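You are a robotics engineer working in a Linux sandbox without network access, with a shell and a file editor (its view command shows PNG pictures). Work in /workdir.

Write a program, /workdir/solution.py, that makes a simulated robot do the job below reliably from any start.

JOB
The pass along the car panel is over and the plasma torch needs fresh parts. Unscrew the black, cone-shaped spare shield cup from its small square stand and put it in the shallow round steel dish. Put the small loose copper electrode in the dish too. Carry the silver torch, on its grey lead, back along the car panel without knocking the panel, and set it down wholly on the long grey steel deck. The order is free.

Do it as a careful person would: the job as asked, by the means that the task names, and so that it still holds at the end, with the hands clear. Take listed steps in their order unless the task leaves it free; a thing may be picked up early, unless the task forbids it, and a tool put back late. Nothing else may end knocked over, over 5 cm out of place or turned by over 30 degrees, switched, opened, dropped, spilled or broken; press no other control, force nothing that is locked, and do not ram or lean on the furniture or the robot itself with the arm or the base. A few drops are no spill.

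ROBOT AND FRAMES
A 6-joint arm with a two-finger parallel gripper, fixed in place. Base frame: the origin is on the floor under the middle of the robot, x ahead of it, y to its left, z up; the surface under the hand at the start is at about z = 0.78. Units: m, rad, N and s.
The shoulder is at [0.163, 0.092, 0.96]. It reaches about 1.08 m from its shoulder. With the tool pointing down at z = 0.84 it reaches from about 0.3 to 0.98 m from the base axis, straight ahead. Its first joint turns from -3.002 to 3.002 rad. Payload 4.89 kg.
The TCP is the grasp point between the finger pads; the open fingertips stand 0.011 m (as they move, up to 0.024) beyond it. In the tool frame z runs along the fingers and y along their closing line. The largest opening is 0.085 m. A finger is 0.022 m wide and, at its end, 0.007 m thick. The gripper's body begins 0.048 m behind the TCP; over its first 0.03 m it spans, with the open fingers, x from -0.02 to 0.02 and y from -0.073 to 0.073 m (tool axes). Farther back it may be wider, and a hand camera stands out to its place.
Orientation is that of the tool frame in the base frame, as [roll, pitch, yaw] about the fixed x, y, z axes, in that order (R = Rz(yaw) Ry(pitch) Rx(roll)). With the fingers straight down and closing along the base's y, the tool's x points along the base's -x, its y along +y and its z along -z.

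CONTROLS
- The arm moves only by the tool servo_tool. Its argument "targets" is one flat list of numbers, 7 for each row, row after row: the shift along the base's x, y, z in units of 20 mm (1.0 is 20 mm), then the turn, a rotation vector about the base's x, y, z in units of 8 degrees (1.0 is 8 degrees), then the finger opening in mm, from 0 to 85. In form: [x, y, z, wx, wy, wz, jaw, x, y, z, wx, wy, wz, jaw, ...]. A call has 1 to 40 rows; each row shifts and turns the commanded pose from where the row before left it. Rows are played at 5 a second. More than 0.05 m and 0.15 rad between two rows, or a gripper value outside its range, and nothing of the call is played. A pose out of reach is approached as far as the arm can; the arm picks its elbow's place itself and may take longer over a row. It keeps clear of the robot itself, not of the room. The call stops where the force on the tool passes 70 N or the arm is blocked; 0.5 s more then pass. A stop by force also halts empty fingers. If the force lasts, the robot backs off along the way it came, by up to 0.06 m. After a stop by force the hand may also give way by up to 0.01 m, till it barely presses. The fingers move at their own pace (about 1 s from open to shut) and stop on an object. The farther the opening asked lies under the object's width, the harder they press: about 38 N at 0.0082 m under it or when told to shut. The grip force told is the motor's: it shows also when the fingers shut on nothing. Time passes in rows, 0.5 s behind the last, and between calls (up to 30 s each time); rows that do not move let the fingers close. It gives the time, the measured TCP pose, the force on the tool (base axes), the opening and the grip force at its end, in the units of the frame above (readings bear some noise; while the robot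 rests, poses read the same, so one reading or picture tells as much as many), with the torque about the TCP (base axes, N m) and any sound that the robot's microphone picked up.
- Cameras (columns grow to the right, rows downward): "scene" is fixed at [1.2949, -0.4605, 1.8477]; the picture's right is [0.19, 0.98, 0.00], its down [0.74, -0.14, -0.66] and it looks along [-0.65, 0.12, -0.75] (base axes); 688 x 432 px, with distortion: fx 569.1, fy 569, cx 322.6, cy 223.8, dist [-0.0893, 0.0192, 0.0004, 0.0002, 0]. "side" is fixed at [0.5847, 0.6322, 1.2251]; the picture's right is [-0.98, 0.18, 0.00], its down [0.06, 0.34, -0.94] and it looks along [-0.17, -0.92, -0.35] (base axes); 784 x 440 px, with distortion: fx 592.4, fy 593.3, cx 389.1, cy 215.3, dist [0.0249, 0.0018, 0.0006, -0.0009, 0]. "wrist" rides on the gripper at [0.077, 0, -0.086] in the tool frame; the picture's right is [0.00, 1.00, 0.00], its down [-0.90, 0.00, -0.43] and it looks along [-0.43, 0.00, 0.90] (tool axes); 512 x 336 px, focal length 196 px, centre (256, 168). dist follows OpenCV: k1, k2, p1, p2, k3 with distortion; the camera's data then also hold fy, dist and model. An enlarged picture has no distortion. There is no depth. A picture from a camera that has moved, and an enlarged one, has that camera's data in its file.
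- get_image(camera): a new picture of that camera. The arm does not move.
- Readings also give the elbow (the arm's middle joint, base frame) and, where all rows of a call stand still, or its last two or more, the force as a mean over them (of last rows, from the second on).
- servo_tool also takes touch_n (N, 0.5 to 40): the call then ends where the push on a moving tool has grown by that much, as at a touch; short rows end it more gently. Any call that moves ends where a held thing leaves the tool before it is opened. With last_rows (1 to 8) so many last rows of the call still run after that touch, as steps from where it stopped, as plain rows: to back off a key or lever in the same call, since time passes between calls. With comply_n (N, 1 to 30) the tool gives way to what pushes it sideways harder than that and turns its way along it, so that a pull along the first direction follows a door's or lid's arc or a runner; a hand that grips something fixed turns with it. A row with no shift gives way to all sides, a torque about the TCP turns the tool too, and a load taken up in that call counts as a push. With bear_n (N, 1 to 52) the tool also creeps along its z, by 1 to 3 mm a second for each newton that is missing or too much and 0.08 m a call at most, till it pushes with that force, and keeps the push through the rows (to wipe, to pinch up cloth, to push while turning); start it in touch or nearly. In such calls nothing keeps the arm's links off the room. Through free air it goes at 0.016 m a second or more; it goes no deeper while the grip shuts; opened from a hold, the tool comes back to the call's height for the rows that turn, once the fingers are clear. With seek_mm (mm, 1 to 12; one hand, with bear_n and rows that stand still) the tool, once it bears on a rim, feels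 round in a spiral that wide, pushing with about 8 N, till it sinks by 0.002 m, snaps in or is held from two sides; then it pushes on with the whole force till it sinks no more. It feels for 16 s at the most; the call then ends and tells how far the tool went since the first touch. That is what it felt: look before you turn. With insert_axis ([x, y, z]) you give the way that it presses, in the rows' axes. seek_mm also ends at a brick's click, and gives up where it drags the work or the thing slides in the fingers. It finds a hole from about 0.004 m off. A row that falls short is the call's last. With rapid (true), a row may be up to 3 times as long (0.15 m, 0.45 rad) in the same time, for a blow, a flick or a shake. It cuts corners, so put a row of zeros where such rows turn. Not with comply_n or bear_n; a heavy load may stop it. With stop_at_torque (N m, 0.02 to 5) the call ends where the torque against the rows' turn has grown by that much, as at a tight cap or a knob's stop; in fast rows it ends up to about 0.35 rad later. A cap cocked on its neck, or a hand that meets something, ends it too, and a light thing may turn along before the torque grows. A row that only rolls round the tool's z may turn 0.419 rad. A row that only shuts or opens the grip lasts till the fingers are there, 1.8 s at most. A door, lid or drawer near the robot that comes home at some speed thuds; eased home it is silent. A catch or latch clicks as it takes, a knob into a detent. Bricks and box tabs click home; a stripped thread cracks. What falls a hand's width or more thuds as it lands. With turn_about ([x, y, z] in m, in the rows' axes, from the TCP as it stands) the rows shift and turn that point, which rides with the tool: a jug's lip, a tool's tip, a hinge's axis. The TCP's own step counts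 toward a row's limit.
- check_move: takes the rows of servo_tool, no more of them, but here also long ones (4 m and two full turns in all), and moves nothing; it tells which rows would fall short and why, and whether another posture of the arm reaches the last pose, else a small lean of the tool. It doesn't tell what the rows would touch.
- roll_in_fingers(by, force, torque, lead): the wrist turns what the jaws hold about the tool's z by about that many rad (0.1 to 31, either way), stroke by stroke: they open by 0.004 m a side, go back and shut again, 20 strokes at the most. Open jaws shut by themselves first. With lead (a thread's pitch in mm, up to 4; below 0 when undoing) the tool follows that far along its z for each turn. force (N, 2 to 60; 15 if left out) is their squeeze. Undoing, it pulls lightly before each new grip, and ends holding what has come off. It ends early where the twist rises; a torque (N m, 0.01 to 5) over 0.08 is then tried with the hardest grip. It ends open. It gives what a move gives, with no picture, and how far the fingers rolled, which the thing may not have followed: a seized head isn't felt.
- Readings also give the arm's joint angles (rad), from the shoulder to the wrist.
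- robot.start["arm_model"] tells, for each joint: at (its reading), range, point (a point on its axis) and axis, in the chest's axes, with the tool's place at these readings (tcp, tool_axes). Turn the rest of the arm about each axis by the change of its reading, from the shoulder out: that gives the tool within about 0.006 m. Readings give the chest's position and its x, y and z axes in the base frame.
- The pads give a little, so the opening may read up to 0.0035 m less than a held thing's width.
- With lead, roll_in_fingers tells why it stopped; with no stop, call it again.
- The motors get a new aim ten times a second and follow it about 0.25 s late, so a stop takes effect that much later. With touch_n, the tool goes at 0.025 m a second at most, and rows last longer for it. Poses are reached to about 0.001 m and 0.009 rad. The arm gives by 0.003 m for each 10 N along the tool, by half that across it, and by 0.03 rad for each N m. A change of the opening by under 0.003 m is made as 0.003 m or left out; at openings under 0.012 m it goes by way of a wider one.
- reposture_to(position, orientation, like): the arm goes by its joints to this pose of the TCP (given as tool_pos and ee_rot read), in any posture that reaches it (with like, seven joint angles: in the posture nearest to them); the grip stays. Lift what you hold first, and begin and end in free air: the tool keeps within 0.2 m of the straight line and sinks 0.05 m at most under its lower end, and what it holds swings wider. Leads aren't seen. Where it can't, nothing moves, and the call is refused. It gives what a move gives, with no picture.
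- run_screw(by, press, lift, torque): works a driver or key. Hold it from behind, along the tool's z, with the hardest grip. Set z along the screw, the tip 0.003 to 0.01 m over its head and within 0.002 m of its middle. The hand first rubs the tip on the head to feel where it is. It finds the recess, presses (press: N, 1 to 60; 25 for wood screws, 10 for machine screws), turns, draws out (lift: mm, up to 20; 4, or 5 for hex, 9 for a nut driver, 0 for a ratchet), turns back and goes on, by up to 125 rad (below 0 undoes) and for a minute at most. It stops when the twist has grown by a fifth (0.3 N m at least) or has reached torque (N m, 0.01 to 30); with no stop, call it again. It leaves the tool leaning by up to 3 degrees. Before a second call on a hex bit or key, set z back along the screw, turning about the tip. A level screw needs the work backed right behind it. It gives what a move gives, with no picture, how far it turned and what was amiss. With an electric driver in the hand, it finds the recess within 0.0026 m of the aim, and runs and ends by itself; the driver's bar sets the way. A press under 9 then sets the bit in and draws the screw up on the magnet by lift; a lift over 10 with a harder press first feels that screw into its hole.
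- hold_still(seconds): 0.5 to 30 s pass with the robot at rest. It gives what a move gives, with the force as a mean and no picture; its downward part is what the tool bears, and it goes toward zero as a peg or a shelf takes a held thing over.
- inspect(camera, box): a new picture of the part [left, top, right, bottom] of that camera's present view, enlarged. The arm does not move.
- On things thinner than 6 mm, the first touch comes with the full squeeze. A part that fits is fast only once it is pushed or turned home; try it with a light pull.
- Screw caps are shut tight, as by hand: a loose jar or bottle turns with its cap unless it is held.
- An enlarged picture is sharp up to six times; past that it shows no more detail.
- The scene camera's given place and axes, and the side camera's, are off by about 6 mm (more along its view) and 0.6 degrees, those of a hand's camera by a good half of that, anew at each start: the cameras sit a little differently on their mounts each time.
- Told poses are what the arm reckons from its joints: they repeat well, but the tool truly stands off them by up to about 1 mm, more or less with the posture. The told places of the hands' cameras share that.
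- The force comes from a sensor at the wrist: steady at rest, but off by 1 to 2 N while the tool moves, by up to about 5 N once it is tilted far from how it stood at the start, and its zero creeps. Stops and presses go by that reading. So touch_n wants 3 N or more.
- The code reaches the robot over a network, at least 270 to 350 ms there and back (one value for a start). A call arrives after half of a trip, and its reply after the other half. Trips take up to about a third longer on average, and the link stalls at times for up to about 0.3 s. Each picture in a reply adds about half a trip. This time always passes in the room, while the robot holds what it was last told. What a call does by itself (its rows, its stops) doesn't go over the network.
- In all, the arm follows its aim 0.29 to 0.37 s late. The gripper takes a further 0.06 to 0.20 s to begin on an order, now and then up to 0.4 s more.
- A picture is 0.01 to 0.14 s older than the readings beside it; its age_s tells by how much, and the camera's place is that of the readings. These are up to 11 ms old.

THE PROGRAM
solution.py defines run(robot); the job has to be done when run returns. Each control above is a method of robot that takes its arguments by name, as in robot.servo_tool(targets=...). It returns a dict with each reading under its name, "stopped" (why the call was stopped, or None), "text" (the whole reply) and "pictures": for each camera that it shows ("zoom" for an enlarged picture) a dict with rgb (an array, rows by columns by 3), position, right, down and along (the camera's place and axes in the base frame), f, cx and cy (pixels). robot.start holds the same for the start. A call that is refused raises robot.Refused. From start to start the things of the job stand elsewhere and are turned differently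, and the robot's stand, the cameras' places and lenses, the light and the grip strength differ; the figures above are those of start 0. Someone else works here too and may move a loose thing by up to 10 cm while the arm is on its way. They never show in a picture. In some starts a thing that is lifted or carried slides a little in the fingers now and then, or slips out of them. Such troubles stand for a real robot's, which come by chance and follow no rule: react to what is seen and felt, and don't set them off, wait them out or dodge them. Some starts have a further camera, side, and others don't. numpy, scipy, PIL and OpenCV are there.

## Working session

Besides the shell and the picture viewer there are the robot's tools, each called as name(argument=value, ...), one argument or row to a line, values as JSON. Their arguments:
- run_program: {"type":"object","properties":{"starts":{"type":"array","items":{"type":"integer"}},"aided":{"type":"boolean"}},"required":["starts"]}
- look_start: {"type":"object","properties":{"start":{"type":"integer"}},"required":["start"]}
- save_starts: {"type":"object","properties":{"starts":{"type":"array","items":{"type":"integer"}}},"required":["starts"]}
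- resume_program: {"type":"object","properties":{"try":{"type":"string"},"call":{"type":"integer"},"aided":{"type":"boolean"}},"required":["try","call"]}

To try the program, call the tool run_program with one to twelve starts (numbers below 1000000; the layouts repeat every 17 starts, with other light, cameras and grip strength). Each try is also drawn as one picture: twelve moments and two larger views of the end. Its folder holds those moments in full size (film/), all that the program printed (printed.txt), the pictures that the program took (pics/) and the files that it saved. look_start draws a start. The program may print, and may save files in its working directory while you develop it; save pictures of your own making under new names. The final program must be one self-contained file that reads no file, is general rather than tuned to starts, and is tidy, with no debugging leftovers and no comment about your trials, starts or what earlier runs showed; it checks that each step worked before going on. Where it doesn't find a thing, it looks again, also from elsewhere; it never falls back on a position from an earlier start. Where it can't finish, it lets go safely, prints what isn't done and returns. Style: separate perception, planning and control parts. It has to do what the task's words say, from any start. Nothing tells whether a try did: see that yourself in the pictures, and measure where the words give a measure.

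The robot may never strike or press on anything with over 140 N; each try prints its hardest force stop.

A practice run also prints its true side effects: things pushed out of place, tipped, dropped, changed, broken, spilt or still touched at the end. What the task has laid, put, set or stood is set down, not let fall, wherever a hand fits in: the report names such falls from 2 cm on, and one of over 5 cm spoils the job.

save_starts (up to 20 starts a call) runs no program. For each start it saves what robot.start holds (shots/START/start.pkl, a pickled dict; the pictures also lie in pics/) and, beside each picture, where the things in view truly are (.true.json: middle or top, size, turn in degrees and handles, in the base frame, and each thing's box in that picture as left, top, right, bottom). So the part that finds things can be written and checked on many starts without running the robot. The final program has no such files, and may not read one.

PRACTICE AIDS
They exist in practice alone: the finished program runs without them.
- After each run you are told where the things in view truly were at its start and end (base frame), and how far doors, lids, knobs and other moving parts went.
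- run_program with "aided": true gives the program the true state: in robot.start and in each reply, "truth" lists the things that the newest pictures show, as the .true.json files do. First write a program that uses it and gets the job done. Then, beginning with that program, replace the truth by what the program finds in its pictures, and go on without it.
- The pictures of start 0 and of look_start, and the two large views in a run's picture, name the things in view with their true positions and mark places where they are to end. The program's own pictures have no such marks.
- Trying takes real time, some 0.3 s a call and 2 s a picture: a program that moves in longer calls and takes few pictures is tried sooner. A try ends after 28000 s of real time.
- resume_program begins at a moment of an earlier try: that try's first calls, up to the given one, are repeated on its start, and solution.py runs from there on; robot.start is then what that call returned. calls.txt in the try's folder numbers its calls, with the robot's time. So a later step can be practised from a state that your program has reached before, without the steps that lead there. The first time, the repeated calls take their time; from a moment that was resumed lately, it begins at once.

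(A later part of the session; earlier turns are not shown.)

```bash
cd /workdir; cat src/g_plan.py src/h_arm.py
```

```text
# ---------------------------------------------------------------------------------------------
# Planning. The hand points down; its heading is the way from the fingers to the camera.
# ---------------------------------------------------------------------------------------------
HOVER_Z, SURVEY_Z = DECK_Z + 0.14, DECK_Z + 0.36
ELECTRODE_JAW, CUP_JAW, TORCH_JAW, OPEN_JAW = 0.04, 0.072, 0.07, 0.085
ELECTRODE_HANG, CUP_HANG = FINGERTIP + 0.0015, 0.0305
TORCH_GRIP_Z, TORCH_LOW, TORCH_HIGH = BLOCK_TOP_Z - 0.02, 0.018, 0.056


@dataclass
class Pose:
    """A lean tips the fingers toward the heading; they still close along a level line."""
    position: np.ndarray
    heading: float
    lean: float = 0.0

    @property
    def rotation(self):
        ahead = direction(self.heading)
        upright = Rotation.from_matrix(np.column_stack([ahead, np.cross(-UP, ahead), -UP]))
        return upright * Rotation.from_rotvec([0, self.lean, 0])

    def at(self, z):
        return Pose(at_height(self.position, z), self.heading, self.lean)


class Reach:
    """Where the arm can put the hand, from its model."""

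    def __init__(self, start):
        model = start["arm_model"]
        points, axes, tcp = np.array(model["point"]), np.array(model["axis"]), np.array(model["tcp"])
        links = np.diff(points[[1, 3, 4]], axis=0)
        self.pivot = np.array(start["chest position"]) + points[0]
        self.length = np.linalg.norm(np.cross(links, axes[1]), axis=1).sum() - 0.005
        self.sideways = (tcp - points[0]) @ axes[1]
        self.wrist_link, self.hand_length = np.abs(axes[5:7] @ (tcp - points[5]))
        self.roll_range = model["range"][-1][1]

    def inward(self, point):
        """The heading at which the last joint is in the middle of its range."""
        offset = point - self.pivot
        return bearing(offset) - np.arcsin(self.sideways / max(np.hypot(*offset[:2]), 0.2)) + np.pi

    def inner_heading(self, point, heading):
        """This heading or its opposite, whichever the wrist takes more easily there."""
        return self.inward(point) + wrap(heading - self.inward(point), np.pi)

    def spare_roll(self, pose):
        """How much further the last joint could safely turn at this pose."""
        return self.roll_range - 0.15 - abs(wrap(pose.heading - self.inward(pose.position)))

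    def ceiling(self, pose):
        """The highest level to which this pose can be raised."""
        fingers = pose.rotation.apply(UP)
        wrist = pose.position - self.hand_length * fingers
        outward = -direction(self.inward(wrist))
        link = np.cross(fingers, np.cross(UP, outward))
        forearm_end = wrist - self.wrist_link * link / np.linalg.norm(link) - self.pivot
        room = self.length ** 2 - (forearm_end @ outward) ** 2
        return pose.position[2] - forearm_end[2] + np.sqrt(room) if room > 0 else -np.inf

    def drawn_in(self, point):
        """The point, moved level toward the robot until the upright hand reaches it."""
        step = 0.004 * direction(bearing(self.pivot - point))
        while self.ceiling(Pose(point, 0.0)) < point[2] and level_distance(point, self.pivot) > 0.4:
            point = point + step
        return point

    def allows(self, pose):
        return self.spare_roll(pose) > 0 and self.ceiling(pose) > pose.position[2] + 0.08


def clearance(pose, jaw, obstacles):
    """The least level distance from the hand to an obstacle that reaches up to it."""
    # Fingers, their links, the body and the camera: from and to along the heading, half width, underside.
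    parts = ((-FINGER_WIDTH / 2, FINGER_WIDTH / 2, jaw / 2 + 0.01, -FINGERTIP),
             (-0.02, 0.02, jaw / 2 + 0.03, 0.015), (-0.04, 0.04, 0.073, PALM), (0.0, 0.11, 0.045, 0.06))
    offsets = obstacles[:, :2] - pose.position[:2]
    x, y = offsets @ direction(pose.heading)[:2], offsets @ direction(pose.heading + np.pi / 2)[:2]
    least, sine = 1.0, np.sin(pose.lean)
    for rear, front, half, underside in parts:
        along = x - np.clip(x, rear - (underside + 0.03) * sine, front - underside * sine)
        gaps = np.hypot(along, y - np.clip(y, -half, half)) - obstacles[:, 2]
        lowest = pose.position[2] + underside * np.cos(pose.lean) + rear * sine
        least = gaps[obstacles[:, 3] > lowest - 0.003].min(initial=least)
    return float(least)


def gaps_to_line(start, end, obstacles):
    line, offsets = (end - start)[:2], obstacles[:, :2] - start[:2]
    nearest = np.clip(offsets @ line / (line @ line + 1e-12), 0, 1)[:, None] * line
    return np.linalg.norm(offsets - nearest, axis=1) - obstacles[:, 2]


def travel_height(start, end, hang, obstacles):
    """The lowest TCP height at which the hand, however turned, and what hangs under it pass over everything."""
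    gaps = gaps_to_line(start, end, obstacles)
    undersides = np.select([gaps < 0.05, gaps < 0.085, gaps < 0.13], [-hang, 0.015, 0.06], 1.0)
    return float(np.max(obstacles[:, 3] - undersides, initial=DISH_RIM_Z + hang)) + 0.013


def plan_carry(start, end, hang, obstacles, deck):
    """The next point to make for and the height to keep: round tall things rather than over them."""
    def height(via):
        return max(travel_height(start, via, hang, obstacles), travel_height(via, end, hang, obstacles))

    sideways = direction(bearing(end - start) + np.pi / 2)
    detours = [start + share * (end - start) + offset * sideways
               for share in (0.2, 0.4, 0.6, 0.8) for offset in np.arange(-0.135, 0.14, 0.03)]
    best = min([end] + [via for via in detours if deck.margin(via) > 0.07],
               key=lambda via: height(via) + 0.2 * (level_distance(start, via) + level_distance(via, end)))
    return best, height(best)


def best_pose(choices, jaw, obstacles, reach):
    """Of (pose, cost) pairs, the cheapest that the arm reaches and that leaves room round the hand."""
    rated = [(cost - 400 * min(room, 0.012) - 0.2 * reach.spare_roll(pose), pose)
             for pose, cost in choices for room in [clearance(pose, jaw, obstacles)]
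             if room > -0.008 and reach.allows(pose)]
    if not rated:
        raise NoRoom("the place is out of reach, or there is no room for the hand")
    return min(rated, key=lambda choice: choice[0])[1]


def plan_electrode_grasp(scene, reach, like=None):
    """A grasp across the electrode, leaning out if it lies far off, and within a quarter turn of a pose `like` it."""
    piece, choices = scene.electrode, []
    for half, skew, lean in itertools.product((0, np.pi), np.radians(np.arange(-50, 51, 10)), (0, 0.3, 0.45, 0.6)):
        heading = piece.angle + half + skew
        z = scene.floor(piece.centre) + ELECTRODE_HANG * np.cos(lean) + FINGER_WIDTH / 2 * np.sin(lean)
        position = at_height(piece.centre - 0.01 * np.sin(lean) * direction(heading), z)
        if like is None or abs(wrap(heading - like.heading)) < np.pi / 2:
            choices.append((Pose(position, heading, lean), 3 * abs(skew) + 4 * skew ** 2 + 6 * lean + 3 * (lean > 0)))
    return best_pose(choices, ELECTRODE_JAW, scene.obstacles("electrode"), reach)


def plan_cup_grasp(scene, reach):
    """A grasp across the skirt of the loose cup, standing or lying."""
    cup = scene.cup
    if cup.upright:
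        choices = [(Pose(cup.mouth + CUP_HANG * UP, heading), 0.0) for heading in np.radians(np.arange(0, 360, 15))]
    else:
        position = at_height(cup.mouth + 0.8 * CUP_SKIRT * cup.axis, scene.floor(cup.centre) + FINGERTIP + 0.002)
        choices = [(Pose(position, bearing(cup.axis) + half), half / 3) for half in (0, np.pi)]
    return best_pose(choices, CUP_JAW, scene.obstacles("cup", "stand"), reach)


def plan_cup_roll(scene, reach):
    """Where the shut fingertips rest on the lying cup, and the shift that rolls it toward its freer side."""
    cup, obstacles = scene.cup, scene.obstacles("cup", "stand")
    top = cup.mouth + (CUP_SKIRT + 0.005) * cup.axis
    top[2] = scene.floor(cup.centre) + 2 * CUP_R + FINGERTIP
    way = max((direction(bearing(cup.axis) + turn) for turn in (np.pi / 2, -np.pi / 2)),
              key=lambda way: gaps_to_line(top + 0.04 * way, top + 0.05 * way, obstacles).min(initial=1.0))
    return Pose(top - 0.007 * way, reach.inner_heading(top, bearing(way))), 0.036 * way


def plan_drop(scene, name, hang, jaw, ahead, heading, reach):
    """Where the TCP sets the named thing down in the dish; the thing's middle lies `ahead` of the TCP.

    It goes behind the dish's middle, so that the camera sees the dish, and away from the other part.
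    """
    other = scene.cup if name == "electrode" else scene.electrode
    offsets = (0.036,) if name == "electrode" else (0.017, 0.008)
    choices = []
    for angle, offset in itertools.product(heading + np.radians(np.arange(0, 360, 15)), offsets):
        middle = scene.dish.centre - offset * direction(angle)
        cost = abs(wrap(angle - heading)) / 3 - 100 * offset
        if scene.in_dish(other):
            cost -= 300 * level_distance(middle, other.centre)
        choices.append((Pose(at_height(middle - ahead * direction(angle), DISH_FLOOR_Z + hang), angle), cost))
    return best_pose(choices, jaw, scene.obstacles(name), reach)


@dataclass
class TorchRoute:
    """The way from the pass line to the deck. Its points hold the torch's lift as their z."""
    forward: np.ndarray
    heading: float
    points: list

    def ahead_of(self, point):
        """The points still to come from here, the first of them straight above."""
        progress = [p @ self.forward for p in self.points]
        lift = np.interp(point @ self.forward, progress, [p[2] for p in self.points])
        rest = [p for p, s in zip(self.points[:-1], progress) if s > point @ self.forward + 0.01]
        return [at_height(point, lift)] + rest + self.points[-1:]


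def plan_torch_route(scene):
    """Low along the panel and a little off it till the nose is at the deck, then up and over to a free lane."""
    deck, torch = scene.deck, scene.torch
    forward = deck.across * np.sign((deck.end - torch.centre) @ deck.across)
    line = float((torch.centre - deck.end) @ deck.along)
    start = float((torch.centre - deck.end) @ forward)
    edge, rest = -DECK_WIDTH / 2, -(TORCH_REAR + TORCH_NOSE) / 2 + 0.015

    def point(along, ahead, lift=0.0):
        return at_height(deck.end + along * deck.along + ahead * forward, lift)

    def cost(lane):
        obstacles = scene.obstacles("torch")
        room = min(gaps_to_line(point(lane, rest), point(lane, rest + TORCH_NOSE), obstacles).min(initial=1.0),
                   gaps_to_line(point(lane - 0.02, edge), point(lane, rest), obstacles).min(initial=1.0))
        return abs(lane - line - 0.09) - 20 * min(room, TORCH_R + 0.025)

    lane = min(line + np.arange(-0.05, 0.2, 0.01), key=cost)
    clear = line - 0.03
    return TorchRoute(forward, torch.angle, [
        point(clear, start + 0.05, TORCH_LOW),
        point(clear, (start + edge - TORCH_NOSE) / 2, TORCH_LOW),
        point(clear, edge - TORCH_NOSE - 0.02, TORCH_LOW),
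        point(clear, edge - TORCH_NOSE + 0.01, TORCH_HIGH),
        point((clear + lane) / 2, edge - 0.05, TORCH_HIGH),
        point(lane, rest - 0.085, TORCH_HIGH),
        point(lane, rest, TORCH_HIGH)])


# ---------------------------------------------------------------------------------------------
# Control: the arm
# ---------------------------------------------------------------------------------------------
class Arm:
    ROWS_PER_SECOND, SHIFT_UNIT, TURN_UNIT = 5, 0.02, np.radians(8)
    GIVE = 0.0004  # m along the tool for each N

    def __init__(self, robot):
        self.robot, self.reading = robot, robot.start
        self.jaw = min(self.gap, OPEN_JAW)
        self.weightless = self.upward_force
        self.reach = Reach(robot.start)
        picture, inverse = robot.start["pictures"]["wrist"], self.rotation.inv()
        self.camera = dict(picture, position=inverse.apply(picture["position"] - self.position),
                           **{axis: inverse.apply(picture[axis]) for axis in ("right", "down", "along")})

    @property
    def position(self):
        return np.array(self.reading["tool_pos"])

    @property
    def rotation(self):
        return Rotation.from_euler("xyz", self.reading["ee_rot"])

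    @property
    def heading(self):
        return bearing(self.rotation.apply([1, 0, 0]))

    @property
    def pose(self):
        lean = float(np.arcsin(self.rotation.apply([1, 0, 0])[2]))
        return Pose(self.position, self.heading, lean if abs(lean) > 0.08 else 0.0)

    @property
    def gap(self):
        return self.reading["finger_gap"]

    @property
    def upward_force(self):
        return self.reading.get("mean force", self.reading["ft_force"])[2]

    def play(self, steps, **options):
        """Play (shift, turn) rows with the present jaw; returns why they were stopped, if they were."""
        rows = [[*np.divide(shift, self.SHIFT_UNIT), *np.divide(turn, self.TURN_UNIT), 1000 * self.jaw]
                for shift, turn in steps]
        for first in range(0, len(rows), 40):
            self.reading = self.robot.servo_tool(targets=np.ravel(rows[first:first + 40]).tolist(), **options)
            if self.reading["stopped"]:
                break
        return self.reading["stopped"]

    def wait(self, rows=2, **options):
        return self.play([(np.zeros(3), np.zeros(3))] * rows, **options)

    def try_move(self, goal, speed=0.14, **options):
        """Go straight there, turning the way that the last joint allows; returns why it stopped short, if it did."""
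        start, inward = self.pose, self.reach.inward
        first, last = (inward(p.position) + wrap(p.heading - inward(p.position)) for p in (start, goal))
        shift = goal.position - start.position
        count = int(np.ceil(max(np.linalg.norm(shift) * self.ROWS_PER_SECOND / speed,
                                (abs(last - first) + abs(goal.lean - start.lean)) / 0.13, 1)))
        angles = np.linspace([first, start.lean], [last, goal.lean], count + 1)[1:]
        turns = [self.rotation] + [Pose(goal.position, *pair).rotation for pair in angles]
        return self.play([(shift / count, (b * a.inv()).as_rotvec()) for a, b in zip(turns, turns[1:])], **options)

    def move(self, goal, **options):
        stopped = self.try_move(goal, **options)
        if stopped or np.linalg.norm(self.position - goal.position) > 0.012:
            trouble = Collision if "passed its limit" in (stopped or "") else Setback
            raise trouble(f"the hand {stopped or 'fell short of its goal'}")

    def move_z(self, z, **options):
        self.move(self.pose.at(z), **options)

    def rise_to(self, z, **options):
        """Go up to z at least and stand the hand upright, drawing it in where the arm is too short for that."""
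        straight = min(z, self.reach.ceiling(self.pose))
        if self.position[2] < straight - 0.003:
            self.move_z(straight, **options)
        place = self.reach.drawn_in(at_height(self.position, max(z, self.position[2])))
        if np.linalg.norm(place - self.position) > 0.005 or self.pose.lean > 0:
            self.move(Pose(place, self.heading), **options)

    def lower_to_touch(self, z, force):
        """Go down slowly, to z at the lowest; tells whether something was touched."""
        stopped = self.try_move(self.pose.at(z), speed=0.015, touch_n=force)
        return bool(stopped) and self.position[2] > z + 0.001

    def set_jaw(self, opening):
        self.jaw = opening
        self.wait(3)

    def twist(self, angle, press):
        """Turn anticlockwise about the fingers while bearing down, and take the load off again."""
        free = self.upward_force
        self.wait(8, bear_n=press)
        count = int(np.ceil(angle / np.radians(16)))
        stopped = self.play([(np.zeros(3), angle / count * UP)] * count, bear_n=press)
        self.ease_to(free)
        return stopped

    def ease_to(self, force):
        """Creep up or down until the upward force on the tool is about this."""
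        for _ in range(5):
            excess = self.upward_force - force
            if abs(excess) < 1.5:
                break
            self.play([(excess * self.GIVE / 2 * UP, np.zeros(3))] * 2 + [(np.zeros(3), np.zeros(3))] * 2)

    def _hand(self):
        """What the fingers, and a thing in them, hide of the wrist view."""
        if self.jaw > 0:
            return 0.09, 0.50, 2.8 * self.gap
        return (0.08, -0.13, 0.22) if self.gap > 0.025 else (0.06, 0.06, 0.24)

    def look(self, masked=True):
        return View(self.robot.get_image(camera="wrist")["pictures"]["wrist"], self._hand() if masked else None)

    def look_closely(self, point, half):
        """An enlarged wrist picture that reaches `half` to each side of the point."""
        camera, local = self.camera, self.rotation.inv().apply(point - self.position) - self.camera["position"]
        depth = local @ camera["along"]
        middle = camera["f"] * np.array([local @ camera["right"], local @ camera["down"]]) / depth
        size = np.array(camera["rgb"].shape[1::-1])
        reach = np.clip(camera["f"] * half / depth, 30, size[1] / 2) * size / size[1]
        middle = np.clip(middle + [camera["cx"], camera["cy"]], reach, size - reach)
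        box = [int(value) for value in (*(middle - reach), *(middle + reach))]
        return View(self.robot.inspect(camera="wrist", box=box)["pictures"]["zoom"], self._hand())
```

```bash
cd /workdir; cat src/i_job.py
```

```text
# ---------------------------------------------------------------------------------------------
# Control: the job
# ---------------------------------------------------------------------------------------------
@dataclass
class Load:
    """A part in the fingers: how far it hangs under the TCP, the gap it was taken with, how far
    it slides for each metre that the gap shrinks, and how far its middle lies ahead of the TCP."""
    name: str
    hang: float
    gap: float
    taper: float = 0.0
    ahead: float = 0.0

    def check(self, gap):
        if gap < 0.6 * self.gap:
            raise Setback(f"the {self.name} has slipped out of the fingers")

    def hang_at(self, gap):
        shrink = self.gap - gap
        return self.hang + (CUP_SKIRT - 0.006 + self.taper * shrink if self.taper and shrink > 0.001 else 0.0)


class Job:
    ATTEMPTS = 5
    # Azimuth and lean (degrees) of the views on a sweep; radius, height and turn (degrees) of each sweep.
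    STATIONS = ((-80, -8), (-60, -8), (-40, -8), (-15, -8), (15, -8), (-5, -32))
    SWEEPS = ((0.56, SURVEY_Z + 0.01, 0), (0.61, SURVEY_Z + 0.07, 10))
    # Turn (degrees), push that holds the loose stand by friction (N), and whether to try lifting afterwards.
    STROKES = ((288, 40, False), (292, 6, True), (96, 6, True), (48, 50, False), (288, 6, True), (256, 6, True))

    def __init__(self, robot):
        self.arm, self.refusal = Arm(robot), robot.Refused
        self.scene = self.route = None
        self.strokes = list(self.STROKES)

    # ----- looking ---------------------------------------------------------------------------
    def sweep(self, radius, z, turn):
        """Pictures of the work place from an arc about the robot."""
        self.arm.rise_to(z)
        views = []
        for azimuth, lean in np.radians(np.add(self.STATIONS, (turn, 0))):
            self.arm.move(Pose(radius * direction(azimuth), azimuth + np.pi, lean).at(z))
            views.append(self.arm.look())
        return views

    def look_round(self):
        """Sweep until both the deck and the torch are seen."""
        views = []
        for radius, z, turn in self.SWEEPS:
            views += self.sweep(radius, z, turn)
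            if self.scene is None:
                deck = find_deck(views)
                self.scene = deck and Scene(deck)
            if self.scene and self.scene.see_torch(views, radius * direction(np.radians(-35)), 0.6):
                break
        return views

    def scan_deck(self, closer=False):
        """Pictures along the deck; the closer ones are taken from both of its sides."""
        deck, views = self.scene.deck, []
        facing = self.arm.reach.inner_heading(deck.end, deck.angle + np.pi / 2)
        if closer:
            stations = [(along, heading, SURVEY_Z - 0.1) for heading, order in ((facing, 1), (facing + np.pi, -1))
                        for along in (0.1, 0.28, 0.46, 0.64)[::order]]
        else:
            stations = [(along, facing, SURVEY_Z) for along in (0.43, 0.16)]
        for along, heading, z in stations:
            place = self.arm.reach.drawn_in(deck.point(along, 0, z) + 0.035 * direction(heading))
            self.hover(Pose(place, heading), z)
            views.append(self.arm.look())
        return views

    def search(self, name, see):
        """Look for a thing from here, then along the deck, then along it more closely."""
        self.arm.rise_to(HOVER_Z + 0.08)
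        if not (see([self.arm.look()]) or see(self.scan_deck()) or see(self.scan_deck(closer=True))):
            raise Missing(f"the {name} is not seen on the deck")

    def survey(self):
        views = self.look_round()
        if self.scene is None:
            raise Setback("the deck is not seen")
        scene, above = self.scene, self.scan_deck()
        scene.deck = fit_deck_edges(views + above, scene.deck)
        for see in (scene.see_dish, scene.see_cup, scene.see_electrode):
            see(above) or see(views + above)
        scene.see_clutter(views + above)

    def check_dish(self):
        """Look into the dish from two sides, or until both parts are seen in it."""
        scene, arm = self.scene, self.arm
        wanted = [name for name in ("electrode", "cup") if name != "cup" or not scene.cup_screwed_on]
        for turn in (0, np.pi / 2):
            heading = self.arm.reach.inner_heading(scene.dish.centre, arm.heading + turn) if turn else arm.heading
            self.hover(Pose(scene.dish.centre - 0.04 * direction(heading), heading), HOVER_Z + 0.04)
            if not scene.see_dish([arm.look()], 0.13):
                self.search("dish", scene.see_dish)
                continue
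            views = [arm.look_closely(at_height(scene.dish.centre, DISH_RIM_Z), 0.1)]
            if "cup" in wanted and scene.see_cup(views):
                wanted.remove("cup")
            if "electrode" in wanted and scene.see_electrode(views):
                wanted.remove("electrode")
            if not wanted:
                return
        for name in wanted:
            if scene.in_dish(getattr(scene, name)):
                setattr(scene, name, None)

    # ----- moving ----------------------------------------------------------------------------
    def hover(self, pose, z=HOVER_Z):
        """Go over everything to a place above the pose."""
        arm, obstacles = self.arm, self.scene.obstacles()
        z = min(max(z, travel_height(pose.position, pose.position, FINGERTIP, obstacles)), arm.reach.ceiling(pose))
        if z < pose.position[2]:
            raise Setback("the place is out of reach")
        arm.rise_to(max(z, travel_height(arm.position, pose.position, FINGERTIP, obstacles)))
        arm.move(Pose(arm.reach.drawn_in(at_height(pose.position, arm.position[2])), pose.heading))
        if pose.lean or np.linalg.norm(pose.at(z).position - arm.position) > 0.003:
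            arm.move(pose.at(z))

    def grip(self, name, least, most):
        self.arm.set_jaw(0)
        if not least < self.arm.gap < most:
            raise Setback(f"the fingers shut to {1000 * self.arm.gap:.0f} mm on the {name}")

    def release(self, z):
        """Open a little, so as to touch nothing beside, and draw up."""
        self.arm.set_jaw(min(self.arm.gap + 0.016, OPEN_JAW))
        self.arm.rise_to(max(z, self.arm.position[2] + 0.03), speed=0.08)
        self.arm.set_jaw(OPEN_JAW)

    def let_go(self):
        """After a setback: set down whatever is still held, and get the hand clear."""
        arm = self.arm
        try:
            arm.wait(4)
            if arm.jaw == 0 and arm.gap > 0.005 and arm.lower_to_touch(DECK_Z + FINGERTIP, 5):
                arm.ease_to(arm.weightless)
            self.release(max(HOVER_Z, arm.position[2] + 0.06))
        except (Setback, Collision, self.refusal) as setback:
            print(f"Could not draw back: {setback}")

    def carry(self, load, pose):
        """Carry a part to above the pose, as low as is safe, feeling on the way that it is still held."""
        scene, arm = self.scene, self.arm
        for _ in range(40):
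            load.check(arm.gap)
            via, z = plan_carry(arm.position, pose.position, load.hang_at(arm.gap), scene.obstacles(load.name),
                                scene.deck)
            if arm.position[2] < z - 0.003 or arm.pose.lean:
                arm.rise_to(z, speed=0.04)
            elif level_distance(arm.position, pose.position) > 0.003 or abs(wrap(pose.heading - arm.heading)) > 0.03:
                target = arm.position + (via - arm.position) * 0.04 / max(level_distance(arm.position, via), 0.04)
                arm.move(Pose(target, pose.heading).at(max(z, arm.position[2] - 0.03)), speed=0.05)
            else:
                return
        raise Setback(f"the {load.name} did not arrive")

    def put_in_dish(self, load):
        scene, arm = self.scene, self.arm

        def plan():
            return plan_drop(scene, load.name, load.hang, load.gap + 0.016, load.ahead, arm.heading, arm.reach)

        for _ in range(self.ATTEMPTS):
            expected = scene.dish.centre
            self.carry(load, plan())
            if not scene.see_dish([arm.look()], 0.13):
                self.search("dish", scene.see_dish)
            elif level_distance(expected, scene.dish.centre) < 0.015:
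                break
        else:
            raise Setback("the dish does not stay in place")
        drop = plan()
        self.carry(load, drop)
        arm.lower_to_touch(drop.position[2] - 0.008, 4)
        load.check(arm.gap)
        if arm.position[2] > DISH_FLOOR_Z + load.hang_at(arm.gap) + 0.014:
            raise Setback(f"the {load.name} met something above the dish's floor")
        self.release(HOVER_Z + 0.04)
        self.check_dish()

    # ----- the electrode ---------------------------------------------------------------------
    def electrode_stays(self, half, tolerance):
        """Look closely; tells whether the electrode lies outside the dish, about where it was last seen."""
        scene, before = self.scene, self.scene.electrode.centre
        if not scene.see_electrode([self.arm.look_closely(before, half)], 0.1):
            scene.electrode = None
            return False
        return level_distance(before, scene.electrode.centre) < tolerance and not scene.in_dish(scene.electrode)

    def reach_electrode(self):
        """Bring the open fingers round the electrode, looking on the way down that it still lies there."""
        scene, arm = self.scene, self.arm
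        for _ in range(self.ATTEMPTS):
            if scene.electrode is None:
                self.search("electrode", scene.see_electrode)
            if scene.in_dish(scene.electrode):
                return False
            self.hover(plan_electrode_grasp(scene, arm.reach))
            if not self.electrode_stays(0.06, 0.025):
                continue
            grasp = plan_electrode_grasp(scene, arm.reach, like=arm.pose)
            sighted, arm.jaw = scene.electrode.centre, ELECTRODE_JAW
            arm.move(grasp.at(min(arm.position[2], arm.reach.ceiling(grasp))))
            arm.move(grasp.at(grasp.position[2] + 0.025), touch_n=6)
            if self.electrode_stays(0.035, 0.012):
                grasp.position += at_height(scene.electrode.centre - sighted, 0.0)
                arm.move(grasp, touch_n=5)
                return True
        raise Setback("the electrode does not stay in place")

    def move_electrode(self):
        if self.scene.dish is None:
            self.search("dish", self.scene.see_dish)
        if not self.reach_electrode():
            return self.check_dish()
        hang = ELECTRODE_HANG + ELECTRODE_LENGTH / 2 * np.sin(self.arm.pose.lean)
        self.scene.electrode = None
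        self.grip("electrode", 0.007, 0.027)
        self.put_in_dish(Load("electrode", hang, self.arm.gap))

    # ----- the cup ---------------------------------------------------------------------------
    def locate_cup(self):
        """Look at the cup from opposite sides, so that the error of the camera's mount cancels."""
        scene, arm = self.scene, self.arm
        for turns in np.radians([(25, -155), (25, -155), (115, -65), (25, -155), (115, -65)]):
            if scene.cup is None:
                self.search("cup", scene.see_cup)
            middle, cups = scene.cup.centre, []
            for turn in turns:
                self.hover(Pose(middle, arm.reach.inward(middle) + turn))
                if scene.see_cup([arm.look_closely(middle, 0.075)], 0.06):
                    cups.append(scene.cup)
            if len(cups) < 2:
                scene.cup = None
            elif cups[0].axis @ cups[1].axis > 0.9 and all(level_distance(c.centre, middle) < 0.018 for c in cups):
                axis = cups[0].axis + cups[1].axis
                scene.cup = Cup((cups[0].mouth + cups[1].mouth) / 2, axis / np.linalg.norm(axis))
                return
        raise Setback("the cup is not seen in the same place twice")

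    def grip_cup(self, grasp):
        arm, cup = self.arm, self.scene.cup
        arm.jaw = CUP_JAW
        arm.move(grasp.at(arm.position[2]))
        arm.try_move(grasp, touch_n=6)
        arm.wait()
        arm.weightless = arm.upward_force
        if arm.position[2] > grasp.position[2] + (0.004 if cup.upright else 0.014):
            raise NoRoom("the hand met something on its way down to the cup")
        if self.scene.cup_has_moved(arm.look(masked=False)):
            raise Setback("the cup is no longer between the fingers")
        self.grip("cup", 2 * CUP_R - 0.004, 2 * CUP_R + 0.004)
        if cup.upright:
            return Load("cup", CUP_HANG, arm.gap, taper=(CUP_NECK - CUP_SKIRT) / (CUP_R - CUP_NECK_R) / 2)
        middle = cup.mouth + CUP_HEIGHT / 2 * cup.axis
        return Load("cup", arm.position[2] - self.scene.floor(middle), arm.gap,
                    ahead=float((middle - arm.position) @ direction(arm.heading)))

    def comes_off(self, load):
        """Lift the cup; if the stand comes with it, as weight or picture tell, set both down again."""
        scene, arm = self.scene, self.arm
        seat = arm.position
        self.strokes.insert(0, (0, 0, True))
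        scene.cup_screwed_on = False
        arm.move_z(seat[2] + 0.014, speed=0.02)
        arm.wait(3)
        if arm.gap < load.gap - 0.002:
            raise Setback("the cup slid in the fingers as it was lifted")
        weight = arm.weightless - arm.upward_force
        if weight < 3.0:
            return True
        if weight < 4.2:
            self.carry(load, Pose(seat - 0.04 * direction(arm.heading), arm.heading))
            if scene.see_stand([arm.look()], 0.015):
                return True
            self.carry(load, Pose(seat, arm.heading))
        self.strokes.pop(0)
        scene.cup_screwed_on = True
        arm.lower_to_touch(seat[2], 5)
        return False

    def unscrew_cup(self):
        """Turn the cup stroke by stroke; ends with it held clear of the stand."""
        arm, seat = self.arm, self.scene.cup.mouth + CUP_HANG * UP
        while self.strokes:
            load = self.grip_cup(Pose(seat, arm.reach.inward(seat) - np.radians(155)))
            angle, press, try_lifting = self.strokes.pop(0)
            stopped = angle and arm.twist(np.radians(angle), press)
            if stopped:
                raise Setback(f"the cup did not turn: {stopped}")
            if try_lifting and self.comes_off(load):
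                return load
            arm.set_jaw(CUP_JAW)
            arm.move_z(seat[2] + 0.012)
        raise Setback("the cup does not come off its stand")

    def roll_cup(self):
        """Roll the lying cup with the fingertips, away from what it lies against."""
        arm = self.arm
        rest, shift = plan_cup_roll(self.scene, arm.reach)
        self.hover(rest)
        arm.set_jaw(0)
        arm.move_z(rest.position[2] + 0.012, touch_n=4)
        if arm.lower_to_touch(rest.position[2] - 0.012, 3):
            arm.play([(shift / 9, np.zeros(3))] * 9, bear_n=4)
        arm.rise_to(HOVER_Z, speed=0.05)
        arm.set_jaw(OPEN_JAW)

    def take_cup(self):
        """Get the cup into the fingers, wherever it is; returns None if it is in the dish already."""
        scene = self.scene
        for _ in range(self.ATTEMPTS):
            self.locate_cup()
            if scene.cup_on_stand():
                return self.unscrew_cup()
            if scene.in_dish(scene.cup):
                return None
            try:
                grasp = plan_cup_grasp(scene, self.arm.reach)
                self.hover(grasp)
                return self.grip_cup(grasp)
            except NoRoom:
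                if scene.cup.upright:
                    raise
                self.roll_cup()
        raise Setback("the cup lies too close to other things")

    def move_cup(self):
        if self.scene.dish is None:
            self.search("dish", self.scene.see_dish)
        load = self.take_cup()
        if load is None:
            return self.check_dish()
        self.scene.cup = None
        self.put_in_dish(load)

    # ----- the torch -------------------------------------------------------------------------
    def check_torch(self, near, angle):
        """Look at the torch from its side; it counts as unknown unless it is seen."""
        views = []
        for ahead in (0.07, 0.0):
            place = self.arm.reach.drawn_in(at_height(near + ahead * direction(angle), SURVEY_Z - 0.02))
            self.hover(Pose(place, self.arm.reach.inner_heading(place, angle + np.pi / 2)), place[2])
            views.append(self.arm.look())
        self.scene.torch = None
        return self.scene.see_torch(views, near, 0.15)

    def reach_torch(self):
        """Bring the open fingers round the grip block, looking from just above that it still stands there."""
        scene, arm = self.scene, self.arm
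        for _ in range(self.ATTEMPTS):
            near, angle = (scene.torch.centre, scene.torch.angle) if scene.torch else (arm.position, arm.heading)
            if not self.check_torch(near, angle):
                self.look_round()
                if scene.torch is None:
                    raise Missing("the torch is not seen standing anywhere")
                continue
            torch = scene.torch
            if scene.torch_on_deck():
                return False
            arm.jaw = TORCH_JAW
            arm.move(Pose(torch.centre, torch.angle).at(BLOCK_TOP_Z + 0.08))
            block = find_block(arm.look(masked=False), torch.centre, torch.angle, [BLOCK_TOP_Z])
            if block and level_distance(block.centre, torch.centre) < 0.014:
                arm.move(Pose((block.centre + torch.centre) / 2, torch.angle).at(BLOCK_TOP_Z + 0.035))
                arm.move_z(TORCH_GRIP_Z, touch_n=6)
                return True
        raise Setback("the torch does not stay in place")

    def block_height(self):
        """How far the grip block's top stands above the TCP, or None where it is not made out."""
        tcp = self.arm.position
        block = find_block(self.arm.look(masked=False), tcp, self.arm.heading, tcp[2] + np.arange(-0.02, 0.036, 0.002))
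        return block and block.centre[2] - tcp[2]

    def grip_torch(self):
        self.arm.wait()
        self.arm.weightless = self.arm.upward_force
        self.grip("torch", BLOCK_WIDTH - 0.004, BLOCK_WIDTH + 0.005)
        return self.block_height()

    def set_torch_down(self):
        if not self.arm.lower_to_touch(TORCH_GRIP_Z - 0.01, 10):
            raise Setback("nothing bears the torch here")
        self.arm.ease_to(self.arm.weightless - 3)

    def move_torch(self):
        scene, arm = self.scene, self.arm
        if self.route is None:
            self.note_changes()
        if not self.reach_torch():
            return
        self.route = self.route or plan_torch_route(scene)
        scene.torch = None
        seated, slid = self.grip_torch(), 0.0
        for index, point in enumerate(self.route.ahead_of(arm.position)):
            if slid > 0.014 and point[2] <= TORCH_LOW:
                self.set_torch_down()
                arm.set_jaw(arm.gap + 0.008)
                arm.move_z(TORCH_GRIP_Z, touch_n=6)
                seated, slid = self.grip_torch(), 0.0
                arm.move_z(TORCH_GRIP_Z + TORCH_LOW, speed=0.04)
            if index == 0:
                arm.move_z(TORCH_GRIP_Z + point[2], speed=0.04)
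            else:
                arm.move(Pose(point + (TORCH_GRIP_Z + slid) * UP, self.route.heading), touch_n=25)
            if arm.gap < BLOCK_WIDTH - 0.006:
                raise Setback("the torch has slipped out of the fingers")
            height = self.block_height()
            if None not in (seated, height):
                slid = max(0.0, seated - height - 0.004)
        self.set_torch_down()
        arm.set_jaw(TORCH_JAW)
        self.release(BLOCK_TOP_Z + 0.1)
        self.check_torch(arm.position, arm.heading)

    def note_changes(self):
        """See afresh what stands on the deck."""
        scene, views = self.scene, self.scan_deck()
        scene.see_dish(views)
        if scene.stand:
            scene.see_stand(views, 0.12)
        scene.see_clutter(views)

    # ----- the whole -------------------------------------------------------------------------
    def attempt(self, what, step):
        """Try a step, and let go if it fails; tells whether trying again could help."""
        try:
            step()
        except (Setback, self.refusal) as setback:
            print(f"While trying to {what}: {setback}.")
            self.let_go()
            return not isinstance(setback, Missing)
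        return True

    def work(self, goals):
        self.attempt("survey the work place", self.survey)
        for _ in range(2 if self.scene else 0):
            for what, step, done in goals:
                for _ in range(self.ATTEMPTS):
                    if done(self.scene) or not self.attempt(what, step):
                        break
            if self.scene.dish:
                self.attempt("look into the dish", self.check_dish)
            if all(done(self.scene) for _, _, done in goals):
                break
        self.attempt("draw back", lambda: self.arm.rise_to(SURVEY_Z))

    def run(self):
        goals = (("put the electrode in the dish", self.move_electrode, lambda s: s.in_dish(s.electrode)),
                 ("put the cup in the dish", self.move_cup, lambda s: s.in_dish(s.cup) and not s.cup_screwed_on),
                 ("set the torch on the deck", self.move_torch, lambda s: s.torch_on_deck()))
        try:
            self.work(goals)
        except Collision as collision:
            print(f"Giving up: {collision}.")
            self.let_go()
        left = [what for what, _, done in goals if not (self.scene and done(self.scene))]
        print("Not done: " + "; ".join(left) if left else "Cup and electrode are in the dish, the torch is on the deck.")


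def run(robot):
    Job(robot).run()
```

```bash
cd /workdir; cat dev/awk.py; cat dev/harness.py; for s in 0 2; do echo == $s; grep -v "^ *call" runs/020_start$s/printed.txt | head -40; done
```

```text
def _awk(robot):
    job=Job(robot); arm=job.arm; job.survey(); sc=job.scene
    rng=np.random.default_rng(int(abs(robot.start['pictures']['wrist']['rgb'].sum()))%100000)
    job.attempt('el',job.move_electrode)
    load=job.take_cup(); sc.cup=None
    P=lambda u,v:_G['o']+u*_U+v*_V
    def room(p):
        o=sc.obstacles('cup'); return (np.hypot(*(o[:,:2]-p[:2]).T)-o[:,2]).min()
    def free(r,us=(0.1,0.5),vs=(0.05,0.33)):
        for _ in range(2000):
            p=P(rng.uniform(*us),rng.uniform(*vs))
            if room(p)>r: return p
        return p
    def true(): return np.array(_T['spare shield cup']['centre']),_T['spare shield cup']['tilt']
    def take(kind):
        for i in range(4):
            sc.cup=None if i==0 else sc.cup
            try:
                l=job.take_cup()
                if l is None: print(kind,'in dish'); raise SystemExit
                _log('RESULT',kind,'ok',i); sc.cup=None; return l
            except Setback as e: print(kind,e); job.let_go()
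        raise SystemExit
    p=free(0.14,(0.3,0.5),(0.17,0.22)); job.carry(load,Pose(p,arm.reach.inward(p)+np.pi-0.4))
    arm.move(Pose(at_height(p,0.87),arm.heading,0.9)); arm.move_z(0.823); arm.set_jaw(OPEN_JAW); arm.wait(5); arm.move_z(0.95); arm.rise_to(1.0)
    load=take('plain')
    def beside(centre,r,aa=None):
        for _ in range(300):
            a=rng.uniform(0,7) if aa is None else aa+rng.uniform(-.2,.2); p=centre+r*direction(a)
            if sc.deck.margin(p)>0.06 and room(p)>0.026 and room(p+0.05*direction(a))>0.05: return p,a+np.pi/2*rng.choice([-1,1])+rng.uniform(-.3,.3),-direction(a)
    tape=_T.get('tape measure')
    places=[('dish',beside(sc.dish.centre,0.125)),('tape',tape and beside(np.array(tape['centre']),0.09,np.radians(-55))),('stand',beside(sc.stand.centre,0.09)),
            ('slats',(P(0.345,-0.045),np.radians(rng.choice([45,-135])+rng.uniform(-15,15)),_U))]
    for kind,pl in places:
        if not pl: continue
        p,a,toward=pl
        try:
            h=a if load.ahead>0 else a+np.pi
            if arm.reach.spare_roll(Pose(p,h))<0: h+=0.35; a+=0.35
            job.carry(load,Pose(p,h)); arm.move_z(0.83,touch_n=5); arm.lower_to_touch(0.80,4); job.release(0.93)
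            sc.cup=Cup.lying(p+0.004*direction(a),a,0.78)
            for i in range(3 if kind=='tape' else 2):
                job.locate_cup(); before=true()[0]
                rest,shift=plan_cup_roll(sc,arm.reach)
                if shift@toward<0: rest.position=rest.position+shift*0.014/0.036; shift=-shift
                job.hover(rest); arm.set_jaw(0); arm.move_z(rest.position[2]+0.012,touch_n=4)
                if arm.lower_to_touch(rest.position[2]-0.012,3): arm.play([(shift/9,np.zeros(3))]*9,bear_n=4)
                arm.rise_to(HOVER_Z,speed=0.05); arm.set_jaw(OPEN_JAW); arm.look(); _log('ROLLED',kind,_uv(before),_uv(true()[0]))
        except Setback as e: print('placing',kind,e); job.let_go()
        load=take(kind)
    job.attempt('put',lambda:job.put_in_dish(load)); arm.rise_to(1.1)
def _run(r):
    try: _awk(r)
    except SystemExit: pass


# ======== dev harness ========
import time as _time, pickle as _pickle, functools as _ft, traceback as _tb
_print=print
_T={}; _G={'n':0,'o':None,'t':0}
_U=np.array([1,-1,0])/2**.5; _V=np.array([1,1,0])/2**.5
def _log(*k):
    with open('log.txt','a') as f: _print(f"{_G['t']:6.1f}",*k,file=f)
def print(*k): _log('PRINT',*k); _print(f"{_G['t']:.0f}",*k)
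def _uv(p):
    p=np.array(p,float)-(_G['o'] if _G['o'] is not None else 0); return f'({p@_U:.3f},{p@_V:.3f},{p[2]:.4f})'
_NAMES={'electrode':'spare electrode','dish':'steel parts dish','cup':'spare shield cup','stand':'left cup stand','torch':'plasma torch'}
class _Robot:
    def __init__(s,r):
        s._r=r; s.start=r.start; s.Refused=r.Refused; s._upd(r.start); s.last=r.start
        if 'plasma torch' in _T: _G['o']=np.array(_T['plasma torch']['centre'])*[1,1,0]+[0.1057,0.6007,0]
    def _upd(s,r):
        for t in r.get('truth',[]): _T[t['name']]=t
    def __getattr__(s,name):
        def call(**kw):
            r=getattr(s._r,name)(**kw); s._upd(r)
            if 'tool_pos' in r:
                _G['t']=r['time']; s.last=r
                ex=[x for x in r['text'].split('\n') if x.split(':')[0] not in ('time','tool_pos','ee_rot','ft_force','ft_torque','finger_gap','grip_force','joint angles','elbow','chest position','chest axes','mean force',"joints allow a turn about the tool's z of")]
                h=np.degrees(bearing(Rotation.from_euler('xyz',r['ee_rot']).apply([1,0,0])))
                _log('   .',len(kw.get('targets',[]))//7,{k:v for k,v in kw.items() if k!='targets'} or '',_uv(r['tool_pos']),f'h{h:.0f}',r.get('mean force',r['ft_force']),'tz',r['ft_torque'][2],'gap',r['finger_gap'],r['grip_force'],[e[:130] for e in ex] or '')
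            else:
                _G['n']+=1; _log('   pic',_G['n'],name)
                _pickle.dump(dict(pictures=r['pictures'],T=dict(_T),gap=s.last['finger_gap'],tool=(np.array(s.last['tool_pos']),Rotation.from_euler('xyz',s.last['ee_rot']).as_matrix())),open(f"{_G['n']:02d}_p.pkl",'wb'))
            return r
        return call
def _desc(x,key=None):
    if isinstance(x,(Sighting,Cup)):
        c=x.centre; s=_uv(c)+(f' a{np.degrees(x.angle):.0f}' if isinstance(x,Sighting) else ' up' if x.upright else f' lying{np.degrees(bearing(x.axis)):.0f}')+f' s{x.score:.2f}'
        t=_T.get(_NAMES.get(key))
        if t:
            tc=np.array(t['centre'])-(.021*direction(np.radians(t['yaw']-90)) if key=='torch' else 0); s+=f" err{level_distance(tc,c)*1e3:.1f} [true {_uv(t['centre'])} y{t['yaw']} t{t['tilt']}]"
        return s
    if isinstance(x,Pose): return _uv(x.position)+f' h{np.degrees(x.heading):.0f}'
    if isinstance(x,TorchRoute): return ' '.join(_uv(p) for p in x.points)
    if isinstance(x,Deck): return _uv(x.end)+f' {np.degrees(x.angle):.1f}'
    if isinstance(x,np.ndarray): return str(x.shape)
    return str(x)[:100]
def _wrap(f,key):
    @_ft.wraps(f)
    def g(*a,**k):
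        t=_time.process_time(); r=f(*a,**k); _log(' ',f.__name__,_desc(r,key),f'{_time.process_time()-t:.1f}s'); return r
    return g
for _n,_k in dict(find_dish='dish',find_stand='stand',find_cup='cup',find_electrode='electrode',find_torch='torch',find_block='torch',find_deck=None,fit_deck_edges=None,find_clutter=None,plan_electrode_grasp=None,plan_cup_grasp=None,plan_drop=None,plan_torch_route=None).items():
    globals()[_n]=_wrap(globals()[_n],_k)
def _wrapm(f):
    def g(s,*a,**k):
        _log(f.__name__,*[x for x in a if isinstance(x,str)]); return f(s,*a,**k)
    return g
for _n in ('survey','search','check_dish','let_go','put_in_dish','move_electrode','locate_cup','grip_cup','roll_cup','comes_off','move_cup','move_torch','check_torch','grip_torch','set_torch_down'):
    if hasattr(Job,_n): setattr(Job,_n,_wrapm(getattr(Job,_n)))
_run=run
def run(robot):
    try: _run(_Robot(robot))
    except Exception: _log(_tb.format_exc()); _print(_tb.format_exc()[-900:])
== 0
373 dish the fingers shut to 56 mm on the cup
424 dish the fingers shut to 57 mm on the cup
470 dish the fingers shut to 57 mm on the cup
516 dish the fingers shut to 57 mm on the cup
== 2
349 dish the fingers shut to 58 mm on the cup
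391 dish the fingers shut to 57 mm on the cup
433 dish the fingers shut to 58 mm on the cup
483 dish the fingers shut to 56 mm on the cup
```

```bash
cd /workdir; ls runs/020_start0 | head -20; ls runs/020_start0 | wc -l; grep -n -E "ROLLED|RESULT|While" runs/020_start*/log.txt | cut -c1-220
```

```text
01_p.pkl
02_p.pkl
03_p.pkl
04_p.pkl
05_p.pkl
06_p.pkl
07_p.pkl
08_p.pkl
09_p.pkl
10_p.pkl
11_p.pkl
12_p.pkl
13_p.pkl
14_p.pkl
15_p.pkl
16_p.pkl
17_p.pkl
18_p.pkl
19_p.pkl
20_p.pkl
47
runs/020_start0/log.txt:142: 236.9 RESULT plain ok 0
runs/020_start0/log.txt:173: 306.1 ROLLED dish (0.153,0.114,0.7970) (0.139,0.118,0.7970)
runs/020_start0/log.txt:189: 338.2 ROLLED dish (0.139,0.118,0.7970) (0.124,0.123,0.7970)
runs/020_start12/log.txt:132: 198.5 RESULT plain ok 0
runs/020_start12/log.txt:159: 254.4 ROLLED dish (0.285,0.206,0.7970) (0.269,0.198,0.7970)
runs/020_start12/log.txt:181: 299.1 ROLLED dish (0.269,0.198,0.7970) (0.263,0.194,0.7970)
runs/020_start12/log.txt:259: 449.7 RESULT dish ok 0
runs/020_start12/log.txt:287: 510.0 ROLLED stand (0.366,0.102,0.7970) (0.361,0.103,0.7970)
runs/020_start12/log.txt:303: 540.3 ROLLED stand (0.361,0.103,0.7970) (0.342,0.102,0.7970)
runs/020_start12/log.txt:325: 568.4 RESULT stand ok 0
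runs/020_start16/log.txt:130: 204.6 RESULT plain ok 0
runs/020_start16/log.txt:157: 253.9 ROLLED dish (0.250,0.229,0.7970) (0.234,0.242,0.7970)
runs/020_start16/log.txt:180: 299.6 ROLLED dish (0.234,0.242,0.7970) (0.228,0.246,0.7970)
runs/020_start16/log.txt:259: 452.8 RESULT dish ok 0
runs/020_start16/log.txt:284: 508.2 ROLLED stand (0.281,0.198,0.7970) (0.281,0.186,0.7970)
runs/020_start16/log.txt:300: 541.4 ROLLED stand (0.281,0.186,0.7970) (0.282,0.169,0.7970)
runs/020_start16/log.txt:323: 578.6 RESULT stand ok 0
runs/020_start2/log.txt:137: 215.9 RESULT plain ok 0
runs/020_start2/log.txt:162: 265.9 ROLLED dish (0.385,0.271,0.7970) (0.366,0.272,0.7970)
runs/020_start2/log.txt:184: 310.9 ROLLED dish (0.366,0.272,0.7970) (0.356,0.273,0.7970)
runs/020_start3/log.txt:137: 218.0 RESULT plain ok 0
runs/020_start3/log.txt:163: 266.9 ROLLED dish (0.343,0.215,0.7970) (0.330,0.224,0.7970)
runs/020_start3/log.txt:179: 298.0 ROLLED dish (0.330,0.224,0.7970) (0.318,0.231,0.7970)
runs/020_start3/log.txt:245: 424.8 RESULT dish ok 0
runs/020_start3/log.txt:274: 488.2 ROLLED tape (0.129,0.224,0.7970) (0.115,0.227,0.7970)
runs/020_start3/log.txt:290: 519.3 ROLLED tape (0.115,0.227,0.7970) (0.100,0.233,0.7970)
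runs/020_start3/log.txt:307: 552.1 ROLLED tape (0.100,0.233,0.7970) (0.088,0.238,0.7970)
runs/020_start3/log.txt:386: 701.6 RESULT tape ok 0
runs/020_start3/log.txt:411: 755.4 ROLLED stand (0.180,0.173,0.7970) (0.183,0.157,0.7970)
runs/020_start3/log.txt:427: 789.3 ROLLED stand (0.183,0.157,0.7970) (0.186,0.145,0.7970)
runs/020_start3/log.txt:449: 821.2 RESULT stand ok 0
```

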